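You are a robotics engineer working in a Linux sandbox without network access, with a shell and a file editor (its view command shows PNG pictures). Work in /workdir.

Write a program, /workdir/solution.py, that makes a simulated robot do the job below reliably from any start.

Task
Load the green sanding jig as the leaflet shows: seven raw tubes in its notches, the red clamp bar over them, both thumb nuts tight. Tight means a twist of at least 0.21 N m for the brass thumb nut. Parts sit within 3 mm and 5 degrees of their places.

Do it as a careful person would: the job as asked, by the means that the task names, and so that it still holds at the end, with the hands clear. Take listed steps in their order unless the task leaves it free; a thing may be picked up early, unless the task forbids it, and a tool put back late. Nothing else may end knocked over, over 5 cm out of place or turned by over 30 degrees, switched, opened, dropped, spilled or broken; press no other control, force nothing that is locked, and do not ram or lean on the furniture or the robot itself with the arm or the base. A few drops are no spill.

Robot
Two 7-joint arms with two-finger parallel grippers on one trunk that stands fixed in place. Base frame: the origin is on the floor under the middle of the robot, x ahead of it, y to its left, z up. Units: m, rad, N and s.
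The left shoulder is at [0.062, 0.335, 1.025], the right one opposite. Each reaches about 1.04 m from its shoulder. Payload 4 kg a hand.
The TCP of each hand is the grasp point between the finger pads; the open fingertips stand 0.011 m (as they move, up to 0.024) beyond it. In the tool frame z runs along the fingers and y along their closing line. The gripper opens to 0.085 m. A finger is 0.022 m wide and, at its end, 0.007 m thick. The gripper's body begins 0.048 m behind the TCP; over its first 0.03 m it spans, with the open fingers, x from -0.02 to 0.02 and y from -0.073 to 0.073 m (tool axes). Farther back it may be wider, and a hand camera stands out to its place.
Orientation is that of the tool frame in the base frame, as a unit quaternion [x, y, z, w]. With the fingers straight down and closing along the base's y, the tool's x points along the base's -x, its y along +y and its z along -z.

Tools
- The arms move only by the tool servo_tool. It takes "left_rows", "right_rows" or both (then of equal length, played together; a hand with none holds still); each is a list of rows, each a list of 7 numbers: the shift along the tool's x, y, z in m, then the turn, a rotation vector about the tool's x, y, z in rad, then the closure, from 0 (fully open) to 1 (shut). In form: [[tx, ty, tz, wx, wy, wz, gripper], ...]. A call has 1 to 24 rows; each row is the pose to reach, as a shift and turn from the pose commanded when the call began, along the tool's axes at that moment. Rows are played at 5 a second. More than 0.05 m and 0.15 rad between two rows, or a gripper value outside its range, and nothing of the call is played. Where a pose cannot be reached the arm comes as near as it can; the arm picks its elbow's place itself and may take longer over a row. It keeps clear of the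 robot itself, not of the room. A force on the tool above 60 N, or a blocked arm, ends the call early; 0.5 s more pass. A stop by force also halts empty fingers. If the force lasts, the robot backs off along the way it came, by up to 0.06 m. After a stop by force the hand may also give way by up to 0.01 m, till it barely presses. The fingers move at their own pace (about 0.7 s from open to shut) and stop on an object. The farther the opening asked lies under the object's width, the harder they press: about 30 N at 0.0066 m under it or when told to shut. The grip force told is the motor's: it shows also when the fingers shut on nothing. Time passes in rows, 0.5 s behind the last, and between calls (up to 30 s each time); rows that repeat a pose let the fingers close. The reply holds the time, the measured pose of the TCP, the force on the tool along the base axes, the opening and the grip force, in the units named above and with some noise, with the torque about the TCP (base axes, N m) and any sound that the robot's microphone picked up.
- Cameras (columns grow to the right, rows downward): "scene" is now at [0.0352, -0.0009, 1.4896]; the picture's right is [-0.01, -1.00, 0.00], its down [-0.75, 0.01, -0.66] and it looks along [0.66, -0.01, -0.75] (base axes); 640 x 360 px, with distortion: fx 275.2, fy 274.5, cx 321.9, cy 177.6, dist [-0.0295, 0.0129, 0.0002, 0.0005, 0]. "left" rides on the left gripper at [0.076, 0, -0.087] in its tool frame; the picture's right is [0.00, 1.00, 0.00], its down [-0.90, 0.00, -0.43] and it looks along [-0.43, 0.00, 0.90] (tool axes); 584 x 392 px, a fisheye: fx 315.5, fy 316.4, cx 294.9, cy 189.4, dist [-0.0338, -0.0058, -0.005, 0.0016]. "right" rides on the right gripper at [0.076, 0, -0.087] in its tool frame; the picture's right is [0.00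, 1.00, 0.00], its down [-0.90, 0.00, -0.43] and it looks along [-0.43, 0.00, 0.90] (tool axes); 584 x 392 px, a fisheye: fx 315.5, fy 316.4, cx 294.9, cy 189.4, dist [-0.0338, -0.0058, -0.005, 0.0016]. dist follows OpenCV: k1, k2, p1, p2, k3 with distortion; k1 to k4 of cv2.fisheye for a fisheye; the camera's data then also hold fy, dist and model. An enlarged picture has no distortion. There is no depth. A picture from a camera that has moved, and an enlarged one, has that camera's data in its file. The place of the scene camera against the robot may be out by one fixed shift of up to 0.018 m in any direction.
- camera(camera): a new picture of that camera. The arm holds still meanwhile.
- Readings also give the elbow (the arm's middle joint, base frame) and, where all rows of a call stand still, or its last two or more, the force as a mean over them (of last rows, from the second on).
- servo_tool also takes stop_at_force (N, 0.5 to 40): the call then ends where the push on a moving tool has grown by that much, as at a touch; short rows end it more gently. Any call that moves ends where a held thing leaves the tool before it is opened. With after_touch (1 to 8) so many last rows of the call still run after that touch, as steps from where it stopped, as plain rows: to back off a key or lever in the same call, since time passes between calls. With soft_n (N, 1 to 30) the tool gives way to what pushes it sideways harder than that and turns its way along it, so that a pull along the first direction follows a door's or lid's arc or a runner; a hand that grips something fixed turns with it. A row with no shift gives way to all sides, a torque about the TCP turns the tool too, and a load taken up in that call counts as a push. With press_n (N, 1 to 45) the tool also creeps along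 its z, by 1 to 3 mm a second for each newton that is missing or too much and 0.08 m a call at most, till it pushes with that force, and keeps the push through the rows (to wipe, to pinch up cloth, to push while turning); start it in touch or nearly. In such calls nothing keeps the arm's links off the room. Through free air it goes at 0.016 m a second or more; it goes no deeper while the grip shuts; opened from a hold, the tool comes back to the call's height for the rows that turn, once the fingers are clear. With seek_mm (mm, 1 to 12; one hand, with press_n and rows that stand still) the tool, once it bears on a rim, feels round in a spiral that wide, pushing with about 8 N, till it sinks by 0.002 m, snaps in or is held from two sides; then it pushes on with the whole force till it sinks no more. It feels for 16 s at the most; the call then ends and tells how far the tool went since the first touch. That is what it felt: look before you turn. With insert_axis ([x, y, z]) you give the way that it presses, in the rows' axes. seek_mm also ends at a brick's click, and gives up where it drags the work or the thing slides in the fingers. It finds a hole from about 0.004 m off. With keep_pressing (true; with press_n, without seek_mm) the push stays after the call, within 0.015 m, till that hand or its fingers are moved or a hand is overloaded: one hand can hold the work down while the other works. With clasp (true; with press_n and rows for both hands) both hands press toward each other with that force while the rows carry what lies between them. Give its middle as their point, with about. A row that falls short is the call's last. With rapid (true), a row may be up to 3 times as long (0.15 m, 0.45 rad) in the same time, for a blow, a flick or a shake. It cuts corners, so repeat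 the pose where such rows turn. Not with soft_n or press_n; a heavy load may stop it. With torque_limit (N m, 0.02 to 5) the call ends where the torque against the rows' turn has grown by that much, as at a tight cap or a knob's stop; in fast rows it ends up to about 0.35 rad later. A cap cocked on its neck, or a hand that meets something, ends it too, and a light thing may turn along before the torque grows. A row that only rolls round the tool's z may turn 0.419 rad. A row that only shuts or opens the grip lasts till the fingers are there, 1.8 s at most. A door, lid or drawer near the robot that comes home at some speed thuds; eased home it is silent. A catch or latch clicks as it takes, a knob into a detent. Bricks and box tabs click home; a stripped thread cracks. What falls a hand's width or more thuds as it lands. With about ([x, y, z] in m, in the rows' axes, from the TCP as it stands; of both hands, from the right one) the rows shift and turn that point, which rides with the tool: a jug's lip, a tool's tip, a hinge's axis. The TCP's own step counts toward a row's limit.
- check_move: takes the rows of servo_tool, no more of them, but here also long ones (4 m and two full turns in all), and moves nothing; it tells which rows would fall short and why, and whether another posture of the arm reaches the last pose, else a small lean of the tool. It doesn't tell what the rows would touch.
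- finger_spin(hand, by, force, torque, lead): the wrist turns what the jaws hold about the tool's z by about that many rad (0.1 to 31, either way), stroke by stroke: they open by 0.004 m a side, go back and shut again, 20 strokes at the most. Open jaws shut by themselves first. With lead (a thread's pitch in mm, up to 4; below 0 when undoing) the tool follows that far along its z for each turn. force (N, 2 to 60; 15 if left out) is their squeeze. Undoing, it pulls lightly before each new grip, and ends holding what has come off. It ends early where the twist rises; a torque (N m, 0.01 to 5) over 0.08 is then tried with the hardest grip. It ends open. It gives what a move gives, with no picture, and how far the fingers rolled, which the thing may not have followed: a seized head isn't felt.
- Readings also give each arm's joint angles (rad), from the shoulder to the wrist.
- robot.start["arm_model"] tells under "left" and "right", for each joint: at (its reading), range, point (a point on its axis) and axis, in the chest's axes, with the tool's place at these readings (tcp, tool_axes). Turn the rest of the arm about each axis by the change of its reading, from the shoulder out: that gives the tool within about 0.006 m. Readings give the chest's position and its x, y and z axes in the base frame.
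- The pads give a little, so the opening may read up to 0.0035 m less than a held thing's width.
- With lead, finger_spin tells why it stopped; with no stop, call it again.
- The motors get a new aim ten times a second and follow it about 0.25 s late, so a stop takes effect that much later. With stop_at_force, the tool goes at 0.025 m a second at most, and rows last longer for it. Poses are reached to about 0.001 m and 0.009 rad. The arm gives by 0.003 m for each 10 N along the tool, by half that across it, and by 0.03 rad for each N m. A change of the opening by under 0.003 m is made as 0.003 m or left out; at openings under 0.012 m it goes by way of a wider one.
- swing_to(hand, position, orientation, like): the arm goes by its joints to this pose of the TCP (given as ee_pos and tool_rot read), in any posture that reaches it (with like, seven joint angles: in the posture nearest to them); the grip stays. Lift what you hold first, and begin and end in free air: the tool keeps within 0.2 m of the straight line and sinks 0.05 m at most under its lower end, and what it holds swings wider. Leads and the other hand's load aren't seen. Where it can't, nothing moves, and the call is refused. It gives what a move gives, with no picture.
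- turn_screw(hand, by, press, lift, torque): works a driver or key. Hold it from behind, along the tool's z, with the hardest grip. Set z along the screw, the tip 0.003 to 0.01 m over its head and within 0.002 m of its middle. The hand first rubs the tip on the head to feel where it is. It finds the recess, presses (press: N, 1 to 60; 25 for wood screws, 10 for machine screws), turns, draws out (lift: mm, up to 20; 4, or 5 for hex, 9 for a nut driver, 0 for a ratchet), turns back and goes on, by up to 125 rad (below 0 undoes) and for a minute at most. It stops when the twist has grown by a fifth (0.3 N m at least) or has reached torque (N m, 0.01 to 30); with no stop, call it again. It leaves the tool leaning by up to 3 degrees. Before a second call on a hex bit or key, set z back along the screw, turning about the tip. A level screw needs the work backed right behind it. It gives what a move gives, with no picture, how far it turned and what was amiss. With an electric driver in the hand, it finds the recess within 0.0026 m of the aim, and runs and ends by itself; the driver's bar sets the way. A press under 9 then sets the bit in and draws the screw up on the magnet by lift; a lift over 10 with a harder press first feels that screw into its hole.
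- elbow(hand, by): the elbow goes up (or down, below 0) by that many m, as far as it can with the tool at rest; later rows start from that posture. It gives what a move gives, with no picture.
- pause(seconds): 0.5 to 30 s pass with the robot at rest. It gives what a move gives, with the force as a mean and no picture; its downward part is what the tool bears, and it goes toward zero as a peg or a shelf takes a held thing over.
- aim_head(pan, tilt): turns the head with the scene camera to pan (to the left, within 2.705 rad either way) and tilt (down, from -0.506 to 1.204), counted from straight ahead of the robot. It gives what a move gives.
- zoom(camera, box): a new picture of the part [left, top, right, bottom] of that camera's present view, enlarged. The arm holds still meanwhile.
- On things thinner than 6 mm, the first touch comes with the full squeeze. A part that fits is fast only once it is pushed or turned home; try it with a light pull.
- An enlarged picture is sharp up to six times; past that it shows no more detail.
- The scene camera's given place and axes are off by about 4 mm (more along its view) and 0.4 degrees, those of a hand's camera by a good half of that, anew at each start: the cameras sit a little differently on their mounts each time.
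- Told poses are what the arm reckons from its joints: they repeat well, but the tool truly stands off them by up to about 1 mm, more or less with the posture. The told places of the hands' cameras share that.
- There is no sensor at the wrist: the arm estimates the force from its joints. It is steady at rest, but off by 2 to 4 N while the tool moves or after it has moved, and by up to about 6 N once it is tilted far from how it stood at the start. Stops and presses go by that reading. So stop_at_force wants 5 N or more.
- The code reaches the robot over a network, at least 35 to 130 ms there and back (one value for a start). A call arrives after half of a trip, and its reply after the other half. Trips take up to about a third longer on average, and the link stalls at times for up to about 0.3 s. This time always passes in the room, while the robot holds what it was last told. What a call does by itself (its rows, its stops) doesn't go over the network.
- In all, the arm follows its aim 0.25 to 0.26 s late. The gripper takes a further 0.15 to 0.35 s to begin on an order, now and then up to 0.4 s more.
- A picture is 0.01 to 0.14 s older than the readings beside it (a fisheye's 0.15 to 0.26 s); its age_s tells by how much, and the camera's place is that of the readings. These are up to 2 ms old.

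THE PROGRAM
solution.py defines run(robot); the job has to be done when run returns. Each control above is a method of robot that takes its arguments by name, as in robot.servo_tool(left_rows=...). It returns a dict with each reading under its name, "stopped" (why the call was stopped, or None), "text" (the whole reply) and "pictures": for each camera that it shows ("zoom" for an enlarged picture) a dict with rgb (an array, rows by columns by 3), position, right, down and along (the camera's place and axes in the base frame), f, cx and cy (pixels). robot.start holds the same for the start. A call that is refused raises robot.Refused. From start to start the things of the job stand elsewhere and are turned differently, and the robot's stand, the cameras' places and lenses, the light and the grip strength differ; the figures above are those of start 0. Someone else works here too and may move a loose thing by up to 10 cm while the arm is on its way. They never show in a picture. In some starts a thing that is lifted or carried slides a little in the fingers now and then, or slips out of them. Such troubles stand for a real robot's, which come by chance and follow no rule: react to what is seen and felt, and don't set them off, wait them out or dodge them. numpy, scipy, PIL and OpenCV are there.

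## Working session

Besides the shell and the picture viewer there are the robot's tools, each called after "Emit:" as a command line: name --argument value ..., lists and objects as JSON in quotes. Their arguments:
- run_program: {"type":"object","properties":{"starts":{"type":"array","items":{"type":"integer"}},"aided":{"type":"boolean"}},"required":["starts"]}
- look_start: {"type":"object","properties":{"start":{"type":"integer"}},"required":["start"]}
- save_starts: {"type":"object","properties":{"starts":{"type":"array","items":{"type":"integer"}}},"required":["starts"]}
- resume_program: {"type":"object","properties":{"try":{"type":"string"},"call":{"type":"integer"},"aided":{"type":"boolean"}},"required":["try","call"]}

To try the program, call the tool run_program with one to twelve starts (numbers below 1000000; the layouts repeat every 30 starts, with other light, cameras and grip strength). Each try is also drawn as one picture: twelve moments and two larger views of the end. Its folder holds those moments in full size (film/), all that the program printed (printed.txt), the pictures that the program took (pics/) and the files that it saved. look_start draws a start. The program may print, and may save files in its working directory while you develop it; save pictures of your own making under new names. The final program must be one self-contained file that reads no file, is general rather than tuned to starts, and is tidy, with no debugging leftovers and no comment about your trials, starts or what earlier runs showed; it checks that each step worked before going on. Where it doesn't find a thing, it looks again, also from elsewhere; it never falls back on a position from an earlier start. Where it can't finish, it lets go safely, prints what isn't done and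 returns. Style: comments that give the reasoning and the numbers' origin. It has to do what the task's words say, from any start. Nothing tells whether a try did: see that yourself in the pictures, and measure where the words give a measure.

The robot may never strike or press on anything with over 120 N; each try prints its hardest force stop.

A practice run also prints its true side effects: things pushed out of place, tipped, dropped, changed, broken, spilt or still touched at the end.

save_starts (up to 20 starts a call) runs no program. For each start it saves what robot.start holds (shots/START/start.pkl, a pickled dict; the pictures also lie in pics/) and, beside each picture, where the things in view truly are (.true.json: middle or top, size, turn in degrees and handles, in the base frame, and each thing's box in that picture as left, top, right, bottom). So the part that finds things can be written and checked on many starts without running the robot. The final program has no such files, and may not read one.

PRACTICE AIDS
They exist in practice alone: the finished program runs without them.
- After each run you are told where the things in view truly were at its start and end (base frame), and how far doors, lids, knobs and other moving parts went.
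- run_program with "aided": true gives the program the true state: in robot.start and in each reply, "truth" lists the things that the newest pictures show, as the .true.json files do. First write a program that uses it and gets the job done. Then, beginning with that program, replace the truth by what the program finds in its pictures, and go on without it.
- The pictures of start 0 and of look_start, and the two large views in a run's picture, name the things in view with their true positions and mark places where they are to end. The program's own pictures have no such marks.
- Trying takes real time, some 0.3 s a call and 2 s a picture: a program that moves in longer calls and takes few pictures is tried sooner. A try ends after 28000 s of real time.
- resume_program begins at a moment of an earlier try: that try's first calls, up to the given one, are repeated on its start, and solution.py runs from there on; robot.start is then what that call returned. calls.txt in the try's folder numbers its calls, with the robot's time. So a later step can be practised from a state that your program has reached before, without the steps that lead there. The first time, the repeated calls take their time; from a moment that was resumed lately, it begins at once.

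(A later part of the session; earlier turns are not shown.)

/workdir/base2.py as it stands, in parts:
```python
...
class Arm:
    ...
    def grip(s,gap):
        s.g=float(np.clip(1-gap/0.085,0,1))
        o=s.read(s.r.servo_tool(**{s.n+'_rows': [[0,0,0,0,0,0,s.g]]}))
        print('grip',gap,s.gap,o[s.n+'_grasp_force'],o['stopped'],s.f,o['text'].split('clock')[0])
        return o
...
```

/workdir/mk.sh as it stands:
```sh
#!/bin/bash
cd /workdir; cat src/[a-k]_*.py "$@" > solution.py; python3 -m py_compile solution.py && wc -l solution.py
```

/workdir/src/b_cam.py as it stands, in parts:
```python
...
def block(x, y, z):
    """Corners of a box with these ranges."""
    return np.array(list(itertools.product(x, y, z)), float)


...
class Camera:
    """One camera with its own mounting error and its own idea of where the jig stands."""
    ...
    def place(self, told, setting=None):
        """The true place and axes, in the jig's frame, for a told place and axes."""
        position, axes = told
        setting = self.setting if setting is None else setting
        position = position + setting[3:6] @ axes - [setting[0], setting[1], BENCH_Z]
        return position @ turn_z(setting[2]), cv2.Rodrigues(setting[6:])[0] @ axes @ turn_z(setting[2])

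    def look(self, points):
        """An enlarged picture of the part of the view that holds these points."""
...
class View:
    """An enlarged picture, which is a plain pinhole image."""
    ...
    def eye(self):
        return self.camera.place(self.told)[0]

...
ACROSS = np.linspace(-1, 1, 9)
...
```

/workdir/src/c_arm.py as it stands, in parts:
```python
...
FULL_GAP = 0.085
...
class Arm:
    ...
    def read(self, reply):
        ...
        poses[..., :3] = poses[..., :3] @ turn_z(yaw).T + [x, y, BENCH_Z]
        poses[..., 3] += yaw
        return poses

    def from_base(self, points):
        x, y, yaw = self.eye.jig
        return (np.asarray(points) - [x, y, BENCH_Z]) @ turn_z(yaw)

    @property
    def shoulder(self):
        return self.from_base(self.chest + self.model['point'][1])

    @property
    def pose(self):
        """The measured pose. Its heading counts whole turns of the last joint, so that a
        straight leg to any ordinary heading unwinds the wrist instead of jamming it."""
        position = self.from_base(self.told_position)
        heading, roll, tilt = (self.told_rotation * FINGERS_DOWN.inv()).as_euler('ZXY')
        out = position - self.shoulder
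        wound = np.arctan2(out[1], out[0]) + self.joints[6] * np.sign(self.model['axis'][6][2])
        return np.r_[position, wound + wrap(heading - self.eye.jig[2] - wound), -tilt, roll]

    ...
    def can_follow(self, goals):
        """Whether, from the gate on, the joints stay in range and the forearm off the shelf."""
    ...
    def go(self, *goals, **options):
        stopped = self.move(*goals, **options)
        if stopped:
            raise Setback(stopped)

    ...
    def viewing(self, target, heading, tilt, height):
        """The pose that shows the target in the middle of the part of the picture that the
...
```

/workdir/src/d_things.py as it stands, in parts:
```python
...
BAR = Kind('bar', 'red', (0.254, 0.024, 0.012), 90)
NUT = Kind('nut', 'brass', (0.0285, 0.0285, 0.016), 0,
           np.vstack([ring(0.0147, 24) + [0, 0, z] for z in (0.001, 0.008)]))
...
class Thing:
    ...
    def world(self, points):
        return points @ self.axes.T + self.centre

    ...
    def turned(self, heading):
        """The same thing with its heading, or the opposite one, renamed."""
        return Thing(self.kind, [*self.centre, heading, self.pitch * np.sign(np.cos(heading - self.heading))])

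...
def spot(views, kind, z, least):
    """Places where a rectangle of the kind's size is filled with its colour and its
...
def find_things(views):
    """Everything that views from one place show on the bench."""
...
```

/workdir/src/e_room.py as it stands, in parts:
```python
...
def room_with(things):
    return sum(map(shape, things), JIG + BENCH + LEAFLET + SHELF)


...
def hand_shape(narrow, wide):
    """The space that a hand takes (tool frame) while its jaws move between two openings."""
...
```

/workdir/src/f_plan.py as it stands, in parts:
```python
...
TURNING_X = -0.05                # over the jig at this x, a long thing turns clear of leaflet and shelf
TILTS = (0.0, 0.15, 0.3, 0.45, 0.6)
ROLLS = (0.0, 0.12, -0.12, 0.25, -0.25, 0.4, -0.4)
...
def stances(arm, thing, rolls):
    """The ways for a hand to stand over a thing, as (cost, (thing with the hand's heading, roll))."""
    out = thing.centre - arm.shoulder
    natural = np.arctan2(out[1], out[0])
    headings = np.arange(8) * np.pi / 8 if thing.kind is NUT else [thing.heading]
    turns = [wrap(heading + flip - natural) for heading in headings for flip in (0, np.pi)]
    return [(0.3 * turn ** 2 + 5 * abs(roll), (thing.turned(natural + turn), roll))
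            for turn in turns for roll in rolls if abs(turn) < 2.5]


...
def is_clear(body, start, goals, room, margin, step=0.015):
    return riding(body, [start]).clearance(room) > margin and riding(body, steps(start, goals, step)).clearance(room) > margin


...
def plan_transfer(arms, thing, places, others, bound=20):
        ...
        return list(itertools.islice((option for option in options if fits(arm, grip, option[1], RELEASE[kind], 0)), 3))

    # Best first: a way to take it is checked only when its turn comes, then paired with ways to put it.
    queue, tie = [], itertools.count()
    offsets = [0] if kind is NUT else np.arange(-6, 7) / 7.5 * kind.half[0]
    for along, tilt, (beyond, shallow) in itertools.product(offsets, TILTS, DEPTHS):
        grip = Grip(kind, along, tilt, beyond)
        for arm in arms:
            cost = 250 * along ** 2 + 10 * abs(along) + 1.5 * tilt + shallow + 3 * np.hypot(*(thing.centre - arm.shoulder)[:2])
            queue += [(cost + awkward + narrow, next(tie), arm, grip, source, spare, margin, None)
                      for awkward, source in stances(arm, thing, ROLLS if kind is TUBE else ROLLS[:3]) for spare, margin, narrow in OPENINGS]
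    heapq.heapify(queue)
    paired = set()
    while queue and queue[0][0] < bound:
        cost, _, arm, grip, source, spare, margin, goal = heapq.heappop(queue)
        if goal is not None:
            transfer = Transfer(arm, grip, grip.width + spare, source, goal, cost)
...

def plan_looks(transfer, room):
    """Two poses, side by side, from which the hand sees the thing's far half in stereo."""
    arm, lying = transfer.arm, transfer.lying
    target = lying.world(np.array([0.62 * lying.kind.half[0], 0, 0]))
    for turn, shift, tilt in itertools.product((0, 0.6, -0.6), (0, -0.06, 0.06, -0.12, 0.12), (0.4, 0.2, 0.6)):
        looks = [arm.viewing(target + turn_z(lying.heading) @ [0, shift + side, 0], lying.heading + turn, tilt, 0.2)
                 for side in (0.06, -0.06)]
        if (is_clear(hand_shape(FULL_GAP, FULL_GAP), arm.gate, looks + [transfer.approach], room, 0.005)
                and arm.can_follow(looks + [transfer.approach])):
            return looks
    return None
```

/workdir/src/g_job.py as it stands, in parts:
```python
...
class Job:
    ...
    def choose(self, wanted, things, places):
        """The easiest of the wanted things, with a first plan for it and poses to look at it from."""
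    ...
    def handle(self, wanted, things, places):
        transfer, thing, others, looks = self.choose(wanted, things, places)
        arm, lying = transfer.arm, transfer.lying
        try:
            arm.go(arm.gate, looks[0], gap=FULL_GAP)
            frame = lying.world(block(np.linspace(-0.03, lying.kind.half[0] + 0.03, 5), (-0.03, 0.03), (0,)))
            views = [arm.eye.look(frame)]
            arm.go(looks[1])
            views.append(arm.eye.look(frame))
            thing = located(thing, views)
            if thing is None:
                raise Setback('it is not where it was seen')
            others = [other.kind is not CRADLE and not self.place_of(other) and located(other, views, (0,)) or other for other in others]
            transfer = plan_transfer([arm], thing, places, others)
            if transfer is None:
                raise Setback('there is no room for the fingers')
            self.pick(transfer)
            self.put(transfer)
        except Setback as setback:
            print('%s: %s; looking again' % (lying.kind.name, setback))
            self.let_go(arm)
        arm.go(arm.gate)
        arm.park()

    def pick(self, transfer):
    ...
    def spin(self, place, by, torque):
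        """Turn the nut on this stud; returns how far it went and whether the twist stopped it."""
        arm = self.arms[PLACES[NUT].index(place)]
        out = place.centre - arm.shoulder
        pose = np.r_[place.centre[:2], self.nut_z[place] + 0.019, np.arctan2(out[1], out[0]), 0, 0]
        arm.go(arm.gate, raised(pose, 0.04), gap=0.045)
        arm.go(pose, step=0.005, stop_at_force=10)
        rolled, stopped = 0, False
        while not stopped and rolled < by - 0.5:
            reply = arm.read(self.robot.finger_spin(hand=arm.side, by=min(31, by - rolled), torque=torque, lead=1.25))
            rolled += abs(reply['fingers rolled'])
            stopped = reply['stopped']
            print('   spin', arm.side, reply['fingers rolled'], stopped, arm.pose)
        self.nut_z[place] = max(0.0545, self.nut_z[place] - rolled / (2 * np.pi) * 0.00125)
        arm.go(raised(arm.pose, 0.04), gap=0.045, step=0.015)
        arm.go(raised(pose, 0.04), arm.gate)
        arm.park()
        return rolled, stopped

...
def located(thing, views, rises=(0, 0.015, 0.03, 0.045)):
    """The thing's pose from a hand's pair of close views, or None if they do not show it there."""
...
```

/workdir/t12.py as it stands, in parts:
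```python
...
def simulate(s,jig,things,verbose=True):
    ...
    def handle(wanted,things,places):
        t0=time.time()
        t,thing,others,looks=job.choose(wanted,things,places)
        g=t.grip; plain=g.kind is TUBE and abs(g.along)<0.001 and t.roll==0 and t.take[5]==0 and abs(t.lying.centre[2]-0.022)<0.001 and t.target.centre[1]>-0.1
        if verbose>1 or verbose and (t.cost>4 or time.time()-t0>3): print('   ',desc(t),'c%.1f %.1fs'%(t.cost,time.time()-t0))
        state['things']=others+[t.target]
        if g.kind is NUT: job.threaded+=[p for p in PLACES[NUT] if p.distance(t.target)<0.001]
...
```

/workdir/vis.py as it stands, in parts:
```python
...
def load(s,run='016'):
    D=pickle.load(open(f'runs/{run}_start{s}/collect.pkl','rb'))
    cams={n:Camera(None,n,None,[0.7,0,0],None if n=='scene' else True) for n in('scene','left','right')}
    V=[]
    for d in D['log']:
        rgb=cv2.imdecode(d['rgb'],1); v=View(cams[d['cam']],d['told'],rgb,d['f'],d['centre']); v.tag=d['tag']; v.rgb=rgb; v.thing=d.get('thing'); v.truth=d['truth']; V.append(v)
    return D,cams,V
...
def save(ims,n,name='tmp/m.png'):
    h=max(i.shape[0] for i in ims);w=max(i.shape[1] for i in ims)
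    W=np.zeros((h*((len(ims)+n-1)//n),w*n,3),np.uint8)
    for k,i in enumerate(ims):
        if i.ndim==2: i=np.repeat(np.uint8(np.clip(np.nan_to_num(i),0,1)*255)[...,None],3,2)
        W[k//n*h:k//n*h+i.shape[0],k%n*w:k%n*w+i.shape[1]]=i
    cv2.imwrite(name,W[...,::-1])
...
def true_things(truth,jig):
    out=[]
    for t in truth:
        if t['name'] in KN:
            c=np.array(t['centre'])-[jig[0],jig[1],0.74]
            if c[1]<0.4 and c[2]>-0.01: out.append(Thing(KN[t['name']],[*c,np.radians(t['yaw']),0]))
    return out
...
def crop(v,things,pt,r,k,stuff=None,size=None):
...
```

```bash
cd /workdir && python3 - <<'E'
s=open('src/f_plan.py').read()
s=s.replace("TILTS = (0.0, 0.15, 0.3, 0.45, 0.6)","TILTS = (0.0, 0.15, 0.3, 0.45, 0.6, -0.3)")
s=s.replace("+ 1.5 * tilt +","+ max(1.5 * tilt, -3 * tilt) +")
s=s.replace('''    out = thing.centre - arm.shoulder
    natural = np.arctan2(out[1], out[0])
''','''    natural = arm.bearing(thing.centre)
''')
a=s.index("def plan_looks")
s=s[:a]+'''def can_travel(arm, poses, room):
    """Whether the empty hand can go from the gate through these poses."""
    return is_clear(hand_shape(FULL_GAP, FULL_GAP), arm.gate, poses, room, 0.005) and arm.can_follow(poses)


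def plan_looks(transfer, room):
    """Two poses, side by side, from which the hand sees the half that it is to grip in
    stereo, and the points that the pictures should take in."""
    arm, lying = transfer.arm, transfer.lying
    half = lying.kind.half[0] * (-1 if transfer.grip.along < -0.03 else 1)
    if lying.kind is NUT:
        lying, half = lying.turned(arm.bearing(lying.centre)), 0
    frame = lying.world(block(half / 2 + (abs(half) / 2 + 0.03) * ACROSS, (-0.03, 0.03), (0,)))
    for turn, shift, tilt in itertools.product((0, 0.6, -0.6, 1.2, -1.2), (0, -0.06, 0.06, -0.11, 0.11), (0.4, 0.2, 0.6)):
        poses = [arm.viewing(lying.world(np.array([0.6 * half, shift + side, 0])), lying.heading + turn, tilt, 0.2)
                 for side in (0.06, -0.06)]
        if can_travel(arm, poses + [arm.gate], room):
            return poses, frame
    return None
'''
open('src/f_plan.py','w').write(s)
s=open('src/c_arm.py').read()
s=s.replace('''        out = position - self.shoulder
        wound = np.arctan2(out[1], out[0]) +''','''        wound = self.bearing(position) +''')
s=s.replace('''    @property
    def pose(self):''','''    def bearing(self, point):
        """The heading at which the last joint is in the middle of its range."""
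        out = point - self.shoulder
        return np.arctan2(out[1], out[0])

    @property
    def pose(self):''')
open('src/c_arm.py','w').write(s)
g=open('src/g_job.py').read()
a=g.index("        transfer, thing, others, looks = self.choose"); b=g.index("            thing = located(thing, views)")
g=g[:a]+'''        transfer, thing, others, (looks, frame) = self.choose(wanted, things, places)
        arm, kind = transfer.arm, thing.kind
        try:
            arm.go(arm.gate, gap=FULL_GAP)
            views = []
            for pose in looks:
                arm.go(pose)
                views.append(arm.eye.look(frame))
'''+g[b:]
g=g.replace("(lying.kind.name, setback)","(kind.name, setback)")
g=g.replace("            self.pick(transfer)\n","            if not can_travel(arm, [looks[-1], transfer.approach], room_with(others)):\n                arm.go(arm.gate)\n            self.pick(transfer)\n")
g=g.replace('''        out = place.centre - arm.shoulder
''','').replace("np.arctan2(out[1], out[0])","arm.bearing(place.centre)")
open('src/g_job.py','w').write(g)
E
(python3 t12.py 1 6 16 > tmp/a.txt & python3 t12.py 23 24 27 > tmp/b.txt; wait); cat tmp/a.txt tmp/b.txt; ./mk.sh src/z_debug.py
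```

```text
1 [0.685, 0.028, 0]
    tube[-74  73  16]: l a0 t0.15 b21.5 o18 h-96 r0.0 ->y84 h-0 r0.0 v0 c4.6 0.4s
   TROUBLE the hands cannot get at a loose nut [array([ -19, -262,   11,  -45,    0], dtype=int32), array([-93, 326,   7,   0,   0], dtype=int32)]
6 [0.685, 0.028, 0]
    tube[  24 -381    6]: r a0 t0.00 b23.2 o19 h-2 r0.2 ->y-84 h-0 r0.0 v0 c5.0 0.7s
16 [0.685, 0.078, 0]
23 [0.685, -0.022000000000000002, 0]
    tube[-49  92  16]: r a-20 t0.00 b21.5 o31 h119 r-0.1 ->y-167 h-1 r0.0 v0 c7.3 3.6s
    tube[85  4 16]: r a-120 t0.15 b23.2 o31 h90 r-0.1 ->y-198 h-1 r0.0 v0 c12.9 4.7s
24 [0.685, -0.07200000000000001, 0]
    tube[  -3 -149    6]: r a60 t0.00 b23.2 o18 h2 r0.0 ->y-84 h-0 r0.1 v0 c7.0 1.5s
    nut[ 41 293   7]: l a0 t0.30 b23.2 o46 h0 r0.1 ->y-113 h-45 r0.0 v0 c4.6 1.1s
27 [0.685, 0.028, 0]
    tube[  50 -385    6]: r a0 t0.00 b21.5 o18 h-1 r0.0 ->y-84 h0 r0.0 v0 c4.2 0.2s
    bar[-22 303   6]: l a17 t0.15 b23.2 o35 h8 r0.1 ->y0 h-90 r0.0 v0 c4.8 0.4s
1130 solution.py
```

```bash
cd /workdir && sed -i 's/0.45, 0.6, -0.3)/0.45, 0.6, -0.45)/' src/f_plan.py && sed -i 's/t.cost>4 or/t.cost>4 or g.tilt<0 or/' t12.py && python3 t12.py 1; ./mk.sh src/z_debug.py
```

```text
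1 [0.685, 0.028, 0]
    tube[-74  73  16]: l a0 t0.15 b21.5 o18 h-96 r0.0 ->y84 h-0 r0.0 v0 c4.6 0.4s
    nut[-93 326   7]: l a0 t-0.45 b21.5 o46 h-90 r0.0 ->y-113 h45 r0.0 v0 c5.0 0.7s
1130 solution.py
```

Emit:
run_program --starts '[21]' --aided true

```text
start 21: the program ran to its end; ended at 433 s after 230 calls; force stops 0; side effects: none; picture: runs/017_start21/film.png
truly, at the start (base frame, m): raw tube middle [0.685, -0.373, 0.762], turned 0.0 degrees; raw tube middle [0.685, -0.342, 0.762], turned 0.0 degrees; raw tube middle [0.685, -0.311, 0.762], turned 0.0 degrees; raw tube middle [0.685, -0.28, 0.762], turned 0.0 degrees; raw tube middle [0.617, 0.005, 0.757], turned 85.0 degrees; raw tube middle [0.685, -0.218, 0.762], turned 0.0 degrees; raw tube middle [0.715, -0.019, 0.756], turned 79.0 degrees; red clamp bar middle [0.675, 0.158, 0.746], turned -2.0 degrees; brass thumb nut middle [0.571, 0.249, 0.748], turned -78.0 degrees; brass thumb nut middle [0.699, 0.219, 0.748], turned -117.0 degrees; long wooden cradle middle [0.685, -0.28, 0.751], turned 0.0 degrees
truly, at the end (base frame, m): raw tube middle [0.686, -0.106, 0.768], turned 0.0 degrees; raw tube middle [0.686, -0.078, 0.768], turned 0.0 degrees; raw tube middle [0.686, -0.051, 0.768], turned 0.0 degrees; raw tube middle [0.686, -0.022, 0.768], turned 0.0 degrees; raw tube middle [0.686, 0.034, 0.768], turned 0.0 degrees; raw tube middle [0.686, 0.006, 0.768], turned 0.0 degrees; raw tube middle [0.685, 0.062, 0.768], turned 0.0 degrees; red clamp bar middle [0.576, -0.003, 0.795], turned -90.0 degrees; brass thumb nut middle [0.571, 0.249, 0.748], turned -78.0 degrees; brass thumb nut middle [0.699, 0.219, 0.748], turned -117.0 degrees; long wooden cradle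 middle [0.685, -0.28, 0.751], turned 0.0 degrees
ommanded pose now lies on the row's line, as far along as t
[175] t 325 survey ctttttttbnn seated [1.1 1.7 1.7 1.  2.  1.1] moved ['tube[  1. -56.  28.   0.   0.]']
   located tube[  -0.1 -352.    22.1    0.3    0.3] err [-0.1 -1.   0.1] h5 t0 -> ('[-0.   0.2  1.4] h5 t0', 'sup 0.77', 'p2')
   [180] right along 0 tilt 0.00 beyond 17.5 open 31 h 0 roll 0.0 -> tube[  0. -84.  28.  -0.   0.] roll 0.0 via 0
   [184] carried gap 12.4 expected-true [0.  1.  1.7] h-0 t0
   put expected-true [-1.  1. -0.] h-0 t0
[192] t 358 survey ctttttttbnn seated [1.5 1.4 1.  2.  1.3 1.  1.2] moved ['tube[  1. -85.  28.   0.   0.]']
   located bar[-10.6 180.7   6.   -2.1   0. ] err [-0.6  0.7  0. ] h-1 t0 -> ('[-1.  -0.4  1.1] h1 t0', 'sup 0.92', 'p-0')
   [197] left along 0 tilt 0.00 beyond 19.5 open 42 h -2 roll 0.0 -> bar[-110.     0.    40.3  -90.    -0. ] roll 0.0 via 0
   [203] carried gap 24.0 expected-true [0. 1. 1.] h0 t0
   put expected-true [ 0.   1.  -0.7] h0 t0
[211] t 396 survey ctttttttbnn seated [1.4 1.6 1.1 1.6 2.1 1.6 1.2] moved ['bar[-110.   -1.   41.  -90.    0.]']
   located bar[-110.9  -17.7   40.3  -90.    -0. ] err [ -0.9 -16.7  -0.7] h-0 t0 -> ('[ -0.3 -16.6  -0.6] h-3 t0', 'sup 0.84', 'p1')
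   [217] right along 0 tilt 0.00 beyond 19.5 open 42 h 90 roll 0.0 -> bar[-110.     0.    40.3   90.     0. ] roll 0.0 via 0
   [221] carried gap 24.0 expected-true [  1. -17.  -1.] h0 t0
      [222] stopped: stopped in row 11 (right hand): the force on the tool changed by as much as was asked; the commanded pose now lies on the row's line, as far along as 
      [223] stopped: stopped in row 5 (right hand): it sank and bears again, or is held from two sides; the commanded pose is now the measured one
bar: it does not go down into its place; looking again
      [224] stopped: stopped in row 3 (right hand): the force on the tool changed by as much as was asked; the commanded pose now lies on the row's line, as far along as t
[230] t 433 survey ctttttttbnn seated [2.  2.  1.4 2.1 1.2 0.9 1.7] moved ['bar[-109.   19.   55.  -90.    0.]']
Not done: the hands cannot get at a loose bar
end t 433 real 408 ['tube[  1. -84.  28.   0.   0.]', 'tube[  1. -56.  28.   0.   0.]', 'tube[  1. -29.  28.   0.   0.]', 'tube[ 1.  0. 28.  0.  0.]', 'tube[ 1. 56. 28.  0.  0.]', 'tube[ 1. 28. 28.  0.  0.]', 'tube[ 0. 84. 28.  0.  0.]', 'bar[-109.   19.   55.  -90.    0.]', 'nut[-114.  271.    8.  -78.    0.]', 'nut[  14.  241.    8. -117.    0.]', 'cradle[   0. -258.   11.    0.    0.]']
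```

```bash
cd /workdir && cut -c1-230 runs/017_start21/printed.txt | head -52; cat >> vis.py <<'E'
def load_run(path):
    D=pickle.load(open(f'runs/{path}/views.pkl','rb')); V={}
    for d in D['log']:
        cam=Camera(None,d['cam'],None,[0,0,0],None if d['cam']=='scene' else True); cam.setting=d['setting']; cam.grey=d['grey']
        rgb=cv2.imdecode(d['rgb'],1); v=View(cam,d['told'],rgb,d['f'],d['centre']); v.rgb=rgb; v.n=d['n']
        v.T=true_things(d['truth'],D['jig']) if d['truth'] else []; V[d['n']]=v
    return V
E
cat > t8.py <<'E'
exec(open('vis.py').read())
V=load_run('017_start21'); print(list(V)[-12:])
v=[V[210],V[211]]; F=find_things(v); print([t.pose*1000 for t in spot(v,BAR,0.012,0.5)])
G=[(t,(255,0,255)) for t in F if t.kind is BAR]
ims=[crop(v[1],G,[-0.11,0,0.04],160,2),crop(v[1],G,[-0.11,0,0.04],160,2,'red')]
save(ims,2)
E
python3 t8.py
```

```text
jig [685. -22. 740.] [ -1.4 -10.    0.4] [-0.4  0.3 -1.6] [-0.6 -1.4 -1.6] t 63
[41] t 63 survey ctttttttbnn seated [] moved []
   located tube[-67.2  32.6  16.3  84.9   0.3] err [ 0.8  5.6 -0.7] h-2 t0 -> ('[-0.1 -0.3  1. ] h-1 t0', 'sup 0.83', 'p9')
   [46] right along 0 tilt 0.00 beyond 17.5 open 24 h 85 roll 0.0 -> tube[  -0.4 -164.7   22.     0.1    0. ] roll 0.0 via 0
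   [50] carried gap 12.4 expected-true [-0.4  0.3  1.7] h1 t0
   put expected-true [-1.4  0.3 -0. ] h1 t0
[58] t 102 survey ctttttttbnn seated [] moved ['tube[   1. -165.   22.    0.    0.]']
   located tube[29.4  3.8 16.4 79.9  0.4] err [-0.6  0.8  0.4] h15 t0 -> ('[-0.1  1.7  0.8] h6 t0', 'sup 0.91', 'p0')
   [63] right along 0 tilt 0.30 beyond 21.5 open 31 h 79 roll 0.0 -> tube[ 0. 84. 28.  0.  0.] roll 0.0 via 0
   [67] carried gap 12.4 expected-true [0.  0.  0.7] h0 t0
   put expected-true [ 0.  0. -0.] h0 t0
[75] t 138 survey ctttttttbnn seated [1.9] moved ['tube[ 0. 84. 28.  0.  0.]']
   located tube[   0.2 -165.8   22.     0.1   -0.1] err [-0.8 -0.8  0. ] h3 t0 -> ('[0.1 0.  1.3] h2 t0', 'sup 0.65', 'p1')
   [80] right along 0 tilt 0.15 beyond 17.5 open 19 h 0 roll 0.0 -> tube[ 0. 56. 28.  0.  0.] roll 0.0 via 0
   [84] carried gap 12.4 expected-true [0.  1.  0.7] h0 t0
   put expected-true [-1. -0. -0.] h0 t0
[92] t 171 survey ctttttttbnn seated [2.1 2.5] moved ['tube[ 1. 56. 28.  0.  0.]']
   located tube[  -0.6 -196.6   22.     0.2    0.2] err [-0.6 -0.6  0. ] h4 t0 -> ('[ 0.5  0.2 -0.7] h1 t0', 'sup 0.51', 'p10')
   [97] right along 0 tilt 0.15 beyond 17.5 open 31 h 0 roll 0.0 -> tube[ 0. 28. 28.  0.  0.] roll 0.0 via 0
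   [101] carried gap 12.4 expected-true [ 1.  -0.  -1.3] h0 t0
   put expected-true [ 0.  1. -0.] h0 t0
[109] t 204 survey ctttttttbnn seated [1.7 1.5] moved ['tube[ 0. 27. 28.  0.  0.]']
   located tube[ 3.9 28.  28.  -0.1 -1.5] err [ 3.9  1.  -0. ] h-2 t0 -> ('[0.7 0.7 3.5] h-1 t0', 'sup 0.93', 'p-18')
   [114] left along -20 tilt 0.00 beyond 21.5 open 24 h -0 roll 0.0 -> tube[ 0. 28. 28.  0.  0.] roll 0.0 via 0
tube: the fingers do not hold it; looking again
[123] t 227 survey ctttttttbnn seated [1.8 1.4 1.9] moved []
   located tube[  -0.7 -259.3   22.1    0.3    0.1] err [-0.7 -1.3  0.1] h5 t0 -> ('[-0.5  0.4  0.8] h2 t0', 'sup 0.46', 'p4')
   [128] right along 0 tilt 0.15 beyond 17.5 open 19 h 0 roll 0.0 -> tube[ 0.  0. 28.  0.  0.] roll 0.0 via 0
   [132] carried gap 12.4 expected-true [-1.   1.  -0.3] h0 t0
      [134] stopped: stopped in row 12 (right hand): the force on the tool changed by as much as was asked; the commanded pose now lies on the row's line, as far along as 
   put expected-true [-1. -0. -0.] h0 t0
[140] t 260 survey ctttttttbnn seated [2.1 1.4 1.8 1. ] moved ['tube[ 1.  0. 28.  0.  0.]']
   located tube[   0.1 -290.5   22.     0.2   -0. ] err [ 0.1 -1.5  0. ] h4 t0 -> ('[-0.3 -0.   1.1] h5 t0', 'sup 0.51', 'p5')
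   [145] right along 0 tilt 0.00 beyond 17.5 open 19 h 0 roll 0.0 -> tube[  0. -28.  28.   0.   0.] roll 0.0 via 0
   [149] carried gap 12.4 expected-true [0.  1.  0.7] h0 t1
      [151] stopped: stopped in row 12 (right hand): the force on the tool changed by as much as was asked; the commanded pose now lies on the row's line, as far along as 
   put expected-true [-1.  1. -0.] h0 t0
[157] t 292 survey ctttttttbnn seated [2.  2.2 1.4 1.4 0.9] moved ['tube[  1. -29.  28.   0.   0.]']
   located tube[  -0.5 -321.7   22.1    0.4    0.4] err [-0.5 -1.7  0.1] h8 t0 -> ('[-0.2  1.1  5.2] h-4 t0', 'sup 0.67', 'p-27')
   [162] right along 0 tilt 0.00 beyond 17.5 open 19 h -0 roll 0.0 -> tube[  0. -56.  28.   0.   0.] roll 0.0 via 0
   [166] carried gap 12.4 expected-true [0.  1.  5.7] h0 t1
      [168] stopped: stopped in row 9 (right hand): the force on the tool changed by as much as was asked; the commanded pose now lies on the row's line, as far along as t
tube: it does not go down into its place; looking again
      [169] stopped: stopped in row 3 (right hand): the force on the tool changed by as much as was asked; the commanded pose now lies on the row's line, as far along as t
[175] t 325 survey ctttttttbnn seated [1.1 1.7 1.7 1.  2.  1.1] moved ['tube[  1. -56.  28.   0.   0.]']
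   located tube[  -0.1 -352.    22.1    0.3    0.3] err [-0.1 -1.   0.1] h5 t0 -> ('[-0.   0.2  1.4] h5 t0', 'sup 0.77', 'p2')
   [180] right along 0 tilt 0.00 beyond 17.5 open 31 h 0 roll 0.0 -> tube[  0. -84.  28.  -0.   0.] roll 0.0 via 0
   [184] carried gap 12.4 expected-true [0.  1.  1.7] h-0 t0
   put expected-true [-1.  1. -0.] h-0 t0
[192] t 358 survey ctttttttbnn seated [1.5 1.4 1.  2.  1.3 1.  1.2] moved ['tube[  1. -85.  28.   0.   0.]']
   located bar[-10.6 180.7   6.   -2.1   0. ] err [-0.6  0.7  0. ] h-1 t0 -> ('[-1.  -0.4  1.1] h1 t0', 'sup 0.92', 'p-0')
   [197] left along 0 tilt 0.00 beyond 19.5 open 42 h -2 roll 0.0 -> bar[-110.     0.    40.3  -90.    -0. ] roll 0.0 via 0
[178, 180, 191, 192, 195, 197, 210, 211, 215, 217, 229, 230]
[array([  -84. ,   -12. ,    12. , -1570.8,     0. ])]
```

View /workdir/tmp/m.png

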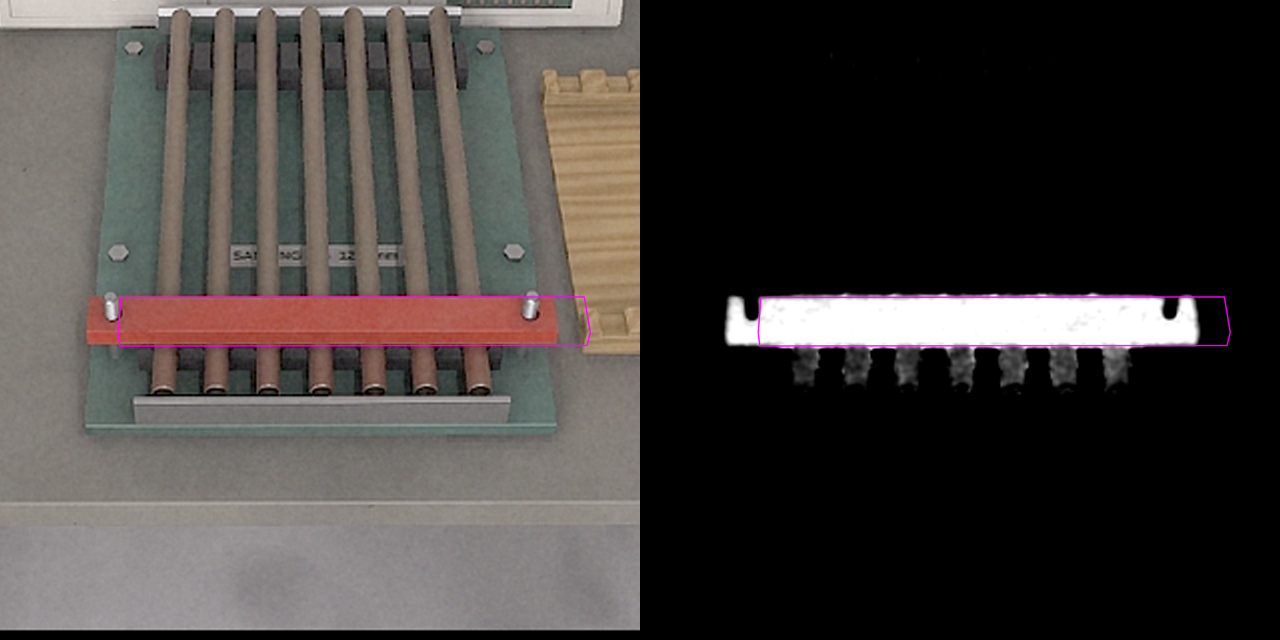

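```bash
cd /workdir && ls && wc -l src/* && cat src/a_head.py src/b_cam.py
```

```text
__pycache__
base.py
base2.py
dev.py
mk.sh
mont.py
pics
runs
shots
solution.py
src
start0
t1.py
t10.py
t11.py
t12.py
t13.py
t2.py
t3.py
t4.py
t5.py
t6.py
t7.py
t8.py
t9.py
t_ba.py
t_kin.py
tmp
vis.py
   28 src/a_head.py
  257 src/b_cam.py
  193 src/c_arm.py
  144 src/d_things.py
   75 src/e_room.py
  160 src/f_plan.py
  192 src/g_job.py
   64 src/t_collect.py
   26 src/t_geo.py
   81 src/z_debug.py
 1220 total
import functools
import heapq
import itertools

import cv2
import numpy as np
from scipy.optimize import least_squares
from scipy.spatial.transform import Rotation

BENCH_Z = 0.740
UP = np.array([0.0, 0.0, 1.0])


class Trouble(Exception):
    """The job cannot be finished."""


class Setback(Exception):
    """A step went wrong; it is worth a new look and another go."""


def turn_z(angle):
    c, s = np.cos(angle), np.sin(angle)
    return np.array([[c, -s, 0.0], [s, c, 0.0], [0.0, 0.0, 1.0]])


def wrap(angle, period=2 * np.pi):
    return (angle + period / 2) % period - period / 2


# ------------------------------------------------------------------------------- cameras
def block(x, y, z):
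    """Corners of a box with these ranges."""
    return np.array(list(itertools.product(x, y, z)), float)


def ring(radius, count):
    angles = (np.arange(count) + 0.5) * 2 * np.pi / count
    return radius * np.c_[np.cos(angles), np.sin(angles), np.zeros(count)]


def grid(x, y, z, step):
    """A level raster of points; rows go with x and columns with y."""
    return np.stack(np.meshgrid(np.arange(*x, step), np.arange(*y, step), [z], indexing='ij'), -1)[:, :, 0]


class Camera:
    """One camera with its own mounting error and its own idea of where the jig stands."""

    def __init__(self, robot, name, raw, jig, arm=None):
        self.robot, self.name, self.raw, self.arm = robot, name, raw, arm
        # x, y and turn of the jig in the base frame; shift and turn of the true camera in its own axes
        self.setting = np.r_[jig, np.zeros(6)]
        self.grey = None

    @property
    def jig(self):
        return self.setting[:3]

    def told(self, picture):
        """Place and axes (base frame) that the robot reckons for a picture."""
        axes = np.array([picture['right'], picture['down'], picture['along']])
        if self.arm is None:
            return np.array(picture['position']), axes
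        # The hand camera's place is taken from the TCP reading, which the moves go by too.
        return self.arm.told_position + LENS @ LENS_AXES.T @ axes, axes

    def place(self, told, setting=None):
        """The true place and axes, in the jig's frame, for a told place and axes."""
        position, axes = told
        setting = self.setting if setting is None else setting
        position = position + setting[3:6] @ axes - [setting[0], setting[1], BENCH_Z]
        return position @ turn_z(setting[2]), cv2.Rodrigues(setting[6:])[0] @ axes @ turn_z(setting[2])

    def look(self, points):
        """An enlarged picture of the part of the view that holds these points."""
        if self.arm is None:
            told = self.told(self.raw)
        else:
            tool = self.arm.told_rotation
            told = self.arm.told_position + tool.apply(LENS), tool.apply(LENS_AXES)
        position, axes = self.place(told)
        local = (np.asarray(points) - position) @ axes.T
        slope = local[:, :2] / local[:, 2:]
        height, width = self.raw['rgb'].shape[:2]
        if self.arm is not None:               # a fisheye's pixels go with the angle
            slope[:, 1] = np.minimum(slope[:, 1], 0.15)
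            size = np.linalg.norm(slope, axis=1, keepdims=True) + 1e-9
            slope *= np.arctan(size) / size
        pixels = slope * self.raw['f'] + [self.raw['cx'], self.raw['cy']]
        middle = (pixels.max(0) + pixels.min(0)) / 2
        half = np.clip(np.ptp(pixels, axis=0) / 2 + 8, np.array([width, height]) / 12, [width / 2, height / 2])
        middle = np.clip(middle, half, [width, height] - half)
        box = [int(v) for v in np.r_[middle - half, middle + half]]
        picture = self.robot.zoom(camera=self.name, box=box)['pictures']['zoom']
        return View(self, self.told(picture), picture['rgb'], picture['f'], [picture['cx'], picture['cy']])


class View:
    """An enlarged picture, which is a plain pinhole image."""

    def __init__(self, camera, told, rgb, f, centre):
        self.camera, self.told, self.f, self.centre = camera, told, f, np.array(centre)
        self.log = np.log(cv2.GaussianBlur(np.float32(rgb), (0, 0), 0.8) + 4)
        self.tint = self.log[..., :2] - self.log[..., 1:]      # log R/G and log G/B: the same in light and shade
        # The fingers fill a hand camera's picture from 0.09 rad below its axis on.
        self.last_row = rgb.shape[0] - 1 if camera.arm is None else min(rgb.shape[0] - 1, centre[1] + 0.09 * f)
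        self.maps = {}

    @property
    def eye(self):
        return self.camera.place(self.told)[0]

    def project(self, points, setting=None):
        position, axes = self.camera.place(self.told, setting)
        local = (points - position) @ axes.T
        return local[..., :2] / local[..., 2:] * self.f + self.centre

    def pick(self, image, pixels):
        """The image's values at these pixels; NaN where the picture shows nothing of use."""
        flat = np.float32(pixels).reshape(len(pixels), -1, 2)
        values = cv2.remap(image, flat, None, cv2.INTER_LINEAR, borderValue=(np.nan,) * 3)
        values[flat[..., 1] > self.last_row] = np.nan
        return values.reshape(pixels.shape[:-1] + image.shape[2:])

    def likeness(self, stuff):
        if stuff not in self.maps:
            self.maps[stuff] = np.float32(likeness(self, stuff))
        return self.maps[stuff]


def likeness(view, stuff):
    if stuff == 'not green':
        return 1 - view.likeness('green')
    grey = view.camera.grey if view.camera.grey is not None else np.median(view.tint, axis=(0, 1))
    a, b = np.moveaxis(view.tint - grey, -1, 0)

    def ramp(value, none, full):
        return np.clip((value - none) / (full - none), 0, 1)

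    if stuff == 'green':
        return ramp(a, 0, -0.35)
    if stuff == 'red':
        return ramp(a - b, 0.1, 0.8) * ramp(a, 0.1, 0.3)
    if stuff == 'brass':
        return ramp(b - a, 0.1, 0.7) * ramp(b, 0.2, 0.5)
    if stuff == 'wood':
        return np.maximum(ramp(b, 0.12, 0.24) * ramp(b - a, 0.6, 0.4) * ramp(a, 0.6, 0.4), view.likeness('brown') / 2)
    shine = np.clip(np.exp(view.log[..., 1] - np.median(view.log[..., 1])), 1, 2)
    brown = np.minimum.reduce([ramp((a + 0.4 * b) * shine, 0.04, 0.16), ramp(b - 0.3 * a, 0.2, 0.09), ramp(a, 0.45, 0.25)])
    # Where wood or red borders on grey the blend looks brown too, but only in a thin line.
    return cv2.morphologyEx(cv2.medianBlur(np.float32(brown), 3), cv2.MORPH_OPEN, np.ones((3, 3)))


class Outline:
    """Marks along a closed line that a view should show as the edge of some stuff."""

    def __init__(self, view, stuff, corners, pixels, spacing=0.005, only=None):
        self.view, self.image = view, view.likeness(stuff)
        if cv2.contourArea(np.float32(pixels), True) < 0:
            corners = corners[::-1]
        points, ways = [], []
        for a, b in zip(corners, np.roll(corners, -1, axis=0)):
            length = np.linalg.norm(b - a)
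            count = int(length / spacing) + 1 if only is None or abs((b - a) @ only) > length / 2 else 0
            points += [a + (b - a) * (i + 0.5) / count for i in range(count)]
            ways += [(b - a) / length] * count
        self.points, self.ways = np.array(points), np.array(ways)

    def search(self, project, reach):
        """Find, across the line at each mark, where the stuff ends most sharply."""
        pixels = project(self.view, self.points)
        along = project(self.view, self.points + 1e-4 * self.ways) - pixels
        along /= np.linalg.norm(along, axis=1, keepdims=True)
        self.outward = along[:, ::-1] * [1, -1]
        self.scale = np.linalg.norm(project.world(self.points) - self.view.eye, axis=1).mean() / self.view.f
        soft = max(1.2, 0.0004 / self.scale)                   # pixels: above the lens blur
        half, span = int(5 * soft), int(2 * reach / self.scale) + 1
        across = np.arange(-span - half, span + half + 1) / 2
        spots = (pixels[:, None, None] + across[:, None, None] * self.outward[:, None, None]
                 + np.array([-1.2, 0, 1.2])[:, None] * soft * along[:, None, None])
        profile = self.view.pick(self.image, spots).mean(2)
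        offsets = np.arange(-half, half + 1) / 2
        kernel = -offsets * np.exp(-0.5 * (offsets / soft) ** 2)
        fall = np.lib.stride_tricks.sliding_window_view(profile, len(kernel), axis=1) @ (kernel / kernel[:half].sum())
        self.seen = np.isfinite(fall[:, span])
        fall = np.nan_to_num(fall)
        best = fall.argmax(1)
        inner = np.clip(best, 1, 2 * span - 1)
        left, peak, right = (fall[np.arange(len(fall)), inner + k] for k in (-1, 0, 1))
        shift = (inner - span + np.clip(0.5 * (left - right) / (left - 2 * peak + right - 1e-9), -1, 1)) / 2
        self.edge = pixels + shift[:, None] * self.outward
        self.strength = np.where(self.seen & (best == inner), np.clip(peak / 0.2 - 0.6, 0, 1), 0)

    def misses(self, project):
        return ((project(self.view, self.points) - self.edge) * self.outward).sum(1) * self.scale


def fit(outlines, projector, guess, spread, reaches):
    """Shift the values till the outlines lie on the pictures' edges, searching ever closer.
    spread is how far each value may plausibly lie from its guess."""
    values, spread = np.array(guess, float), np.array(spread, float)
    # Blur and thresholds make a whole outline look a little too fat or thin. Each outline
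    # gets an unknown for that, or it would be mistaken for distance.
    swell = np.repeat(np.eye(len(outlines)), [len(outline.points) for outline in outlines], axis=0) * EDGE_BIAS

    def misses(values):
        return np.concatenate([outline.misses(projector(values)) for outline in outlines])

    for reach in reaches:
        for outline in outlines:
            outline.search(projector(values), reach)
        strength = np.concatenate([outline.strength for outline in outlines])
        miss = misses(values)
        slopes = np.c_[np.stack([misses(values + nudge) - miss for nudge in np.diag(spread) * 1e-3], 1) * 1e3, swell]
        pull = np.r_[(guess - values) / spread, np.zeros(len(outlines))]
        change = np.zeros_like(pull)
        for tolerance in (reach, reach / 2, reach / 4, reach / 4):      # stray edges lose their say
            weight = strength / (1 + ((miss + slopes @ change) / tolerance) ** 2) / EDGE_NOISE ** 2
            change = np.linalg.solve(slopes.T * weight @ slopes + np.eye(len(pull)), pull - slopes.T * weight @ miss)
        values += change[:len(values)] * spread
    return values


EDGE_BIAS = 0.002
EDGE_NOISE = 0.0015
PLATE = block((-0.158, 0.158), (-0.128, 0.128), (0, 0.010))
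LABEL = block((-0.0487, -0.0313), (-0.0558, 0.0558), (0.0102,))
BOLTS = [np.vstack([ring(0.0062, 6) + [x, y, z] for z in (0.010, 0.0145)])
         for x in (-0.040, 0.136) for y in (-0.116, 0.116)]
ACROSS = np.linspace(-1, 1, 9)
GREEN_SPOTS = np.vstack([block((-0.051, -0.027), 0.05 * ACROSS, (0.010,)),
                         block(0.14 * ACROSS, (-0.124, -0.105, 0.105, 0.124), (0.010,)),
                         block((-0.07, 0.0, 0.04, 0.085), 0.09 * ACROSS, (0.010,))])
PLAIN_SPOTS = np.vstack([block((-0.044, -0.039, -0.034), 0.05 * ACROSS, (0.010,)),
                         block(0.14 * ACROSS, (-0.145, -0.133, 0.133, 0.145), (0.005,)),
                         block((-0.116, -0.102, 0.102, 0.116), 0.09 * ACROSS, (0.022,))])


GREY_SPOTS = np.vstack([block(0.14 * ACROSS, (-0.135, 0.135, 0.145), (0,)), block((-0.19, -0.175), 0.2 * ACROSS, (0,))])


def silhouette(view, stuff, corners, pixels, **options):
    order = cv2.convexHull(np.float32(pixels), returnPoints=False)[:, 0]
    return Outline(view, stuff, corners[order], pixels[order], **options)


def spot_jig(camera, views, reach, step, turns=(0,)):
    """Move the camera's idea of the jig to where green and plain spots fit the views best.
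    Returns their contrast there, which is about 0.7 for a jig in plain sight."""
    shifts = grid((-reach, reach), (-reach, reach), 0, step).reshape(-1, 1, 3)

    def greenness(spots):
        values = np.hstack([view.pick(view.likeness('green'), view.project(spots + shifts)) for view in views])
        return np.nansum(values, 1) / (np.isfinite(values).sum(1) + 10)

    contrast = np.array([greenness(GREEN_SPOTS @ turn_z(turn).T) - greenness(PLAIN_SPOTS @ turn_z(turn).T)
                         for turn in turns])
    turn, shift = np.unravel_index(contrast.argmax(), contrast.shape)
    camera.setting[:3] += np.r_[(turn_z(camera.jig[2]) @ shifts[shift, 0])[:2], turns[turn]]
    return contrast.max()


class Setting:
    def __init__(self, values):
        self.values = values

    def __call__(self, view, points):
        return view.project(points, self.values)

    def world(self, points):
        return points


def calibrate(camera, views):
    shift = 0.004 if camera.arm else 0.012
    spread = [0.05, 0.05, 0.05] + [shift] * 3 + [0.006] * 3
    plates = [silhouette(view, 'green', PLATE, view.project(PLATE), spacing=0.012, only=[1, 0, 0]) for view in views]
    marks = [silhouette(view, 'not green', mark, view.project(mark)) for view in views for mark in BOLTS + [LABEL]]
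    camera.setting = fit(marks + plates, Setting, camera.setting, spread, (0.006, 0.004, 0.003, 0.002, 0.0015))
    tints = np.vstack([view.pick(view.tint, view.project(GREY_SPOTS)) for view in views])
    camera.grey = np.nanmedian(tints, axis=0)
    for view in views:
        view.maps.clear()
    return plates, marks
```

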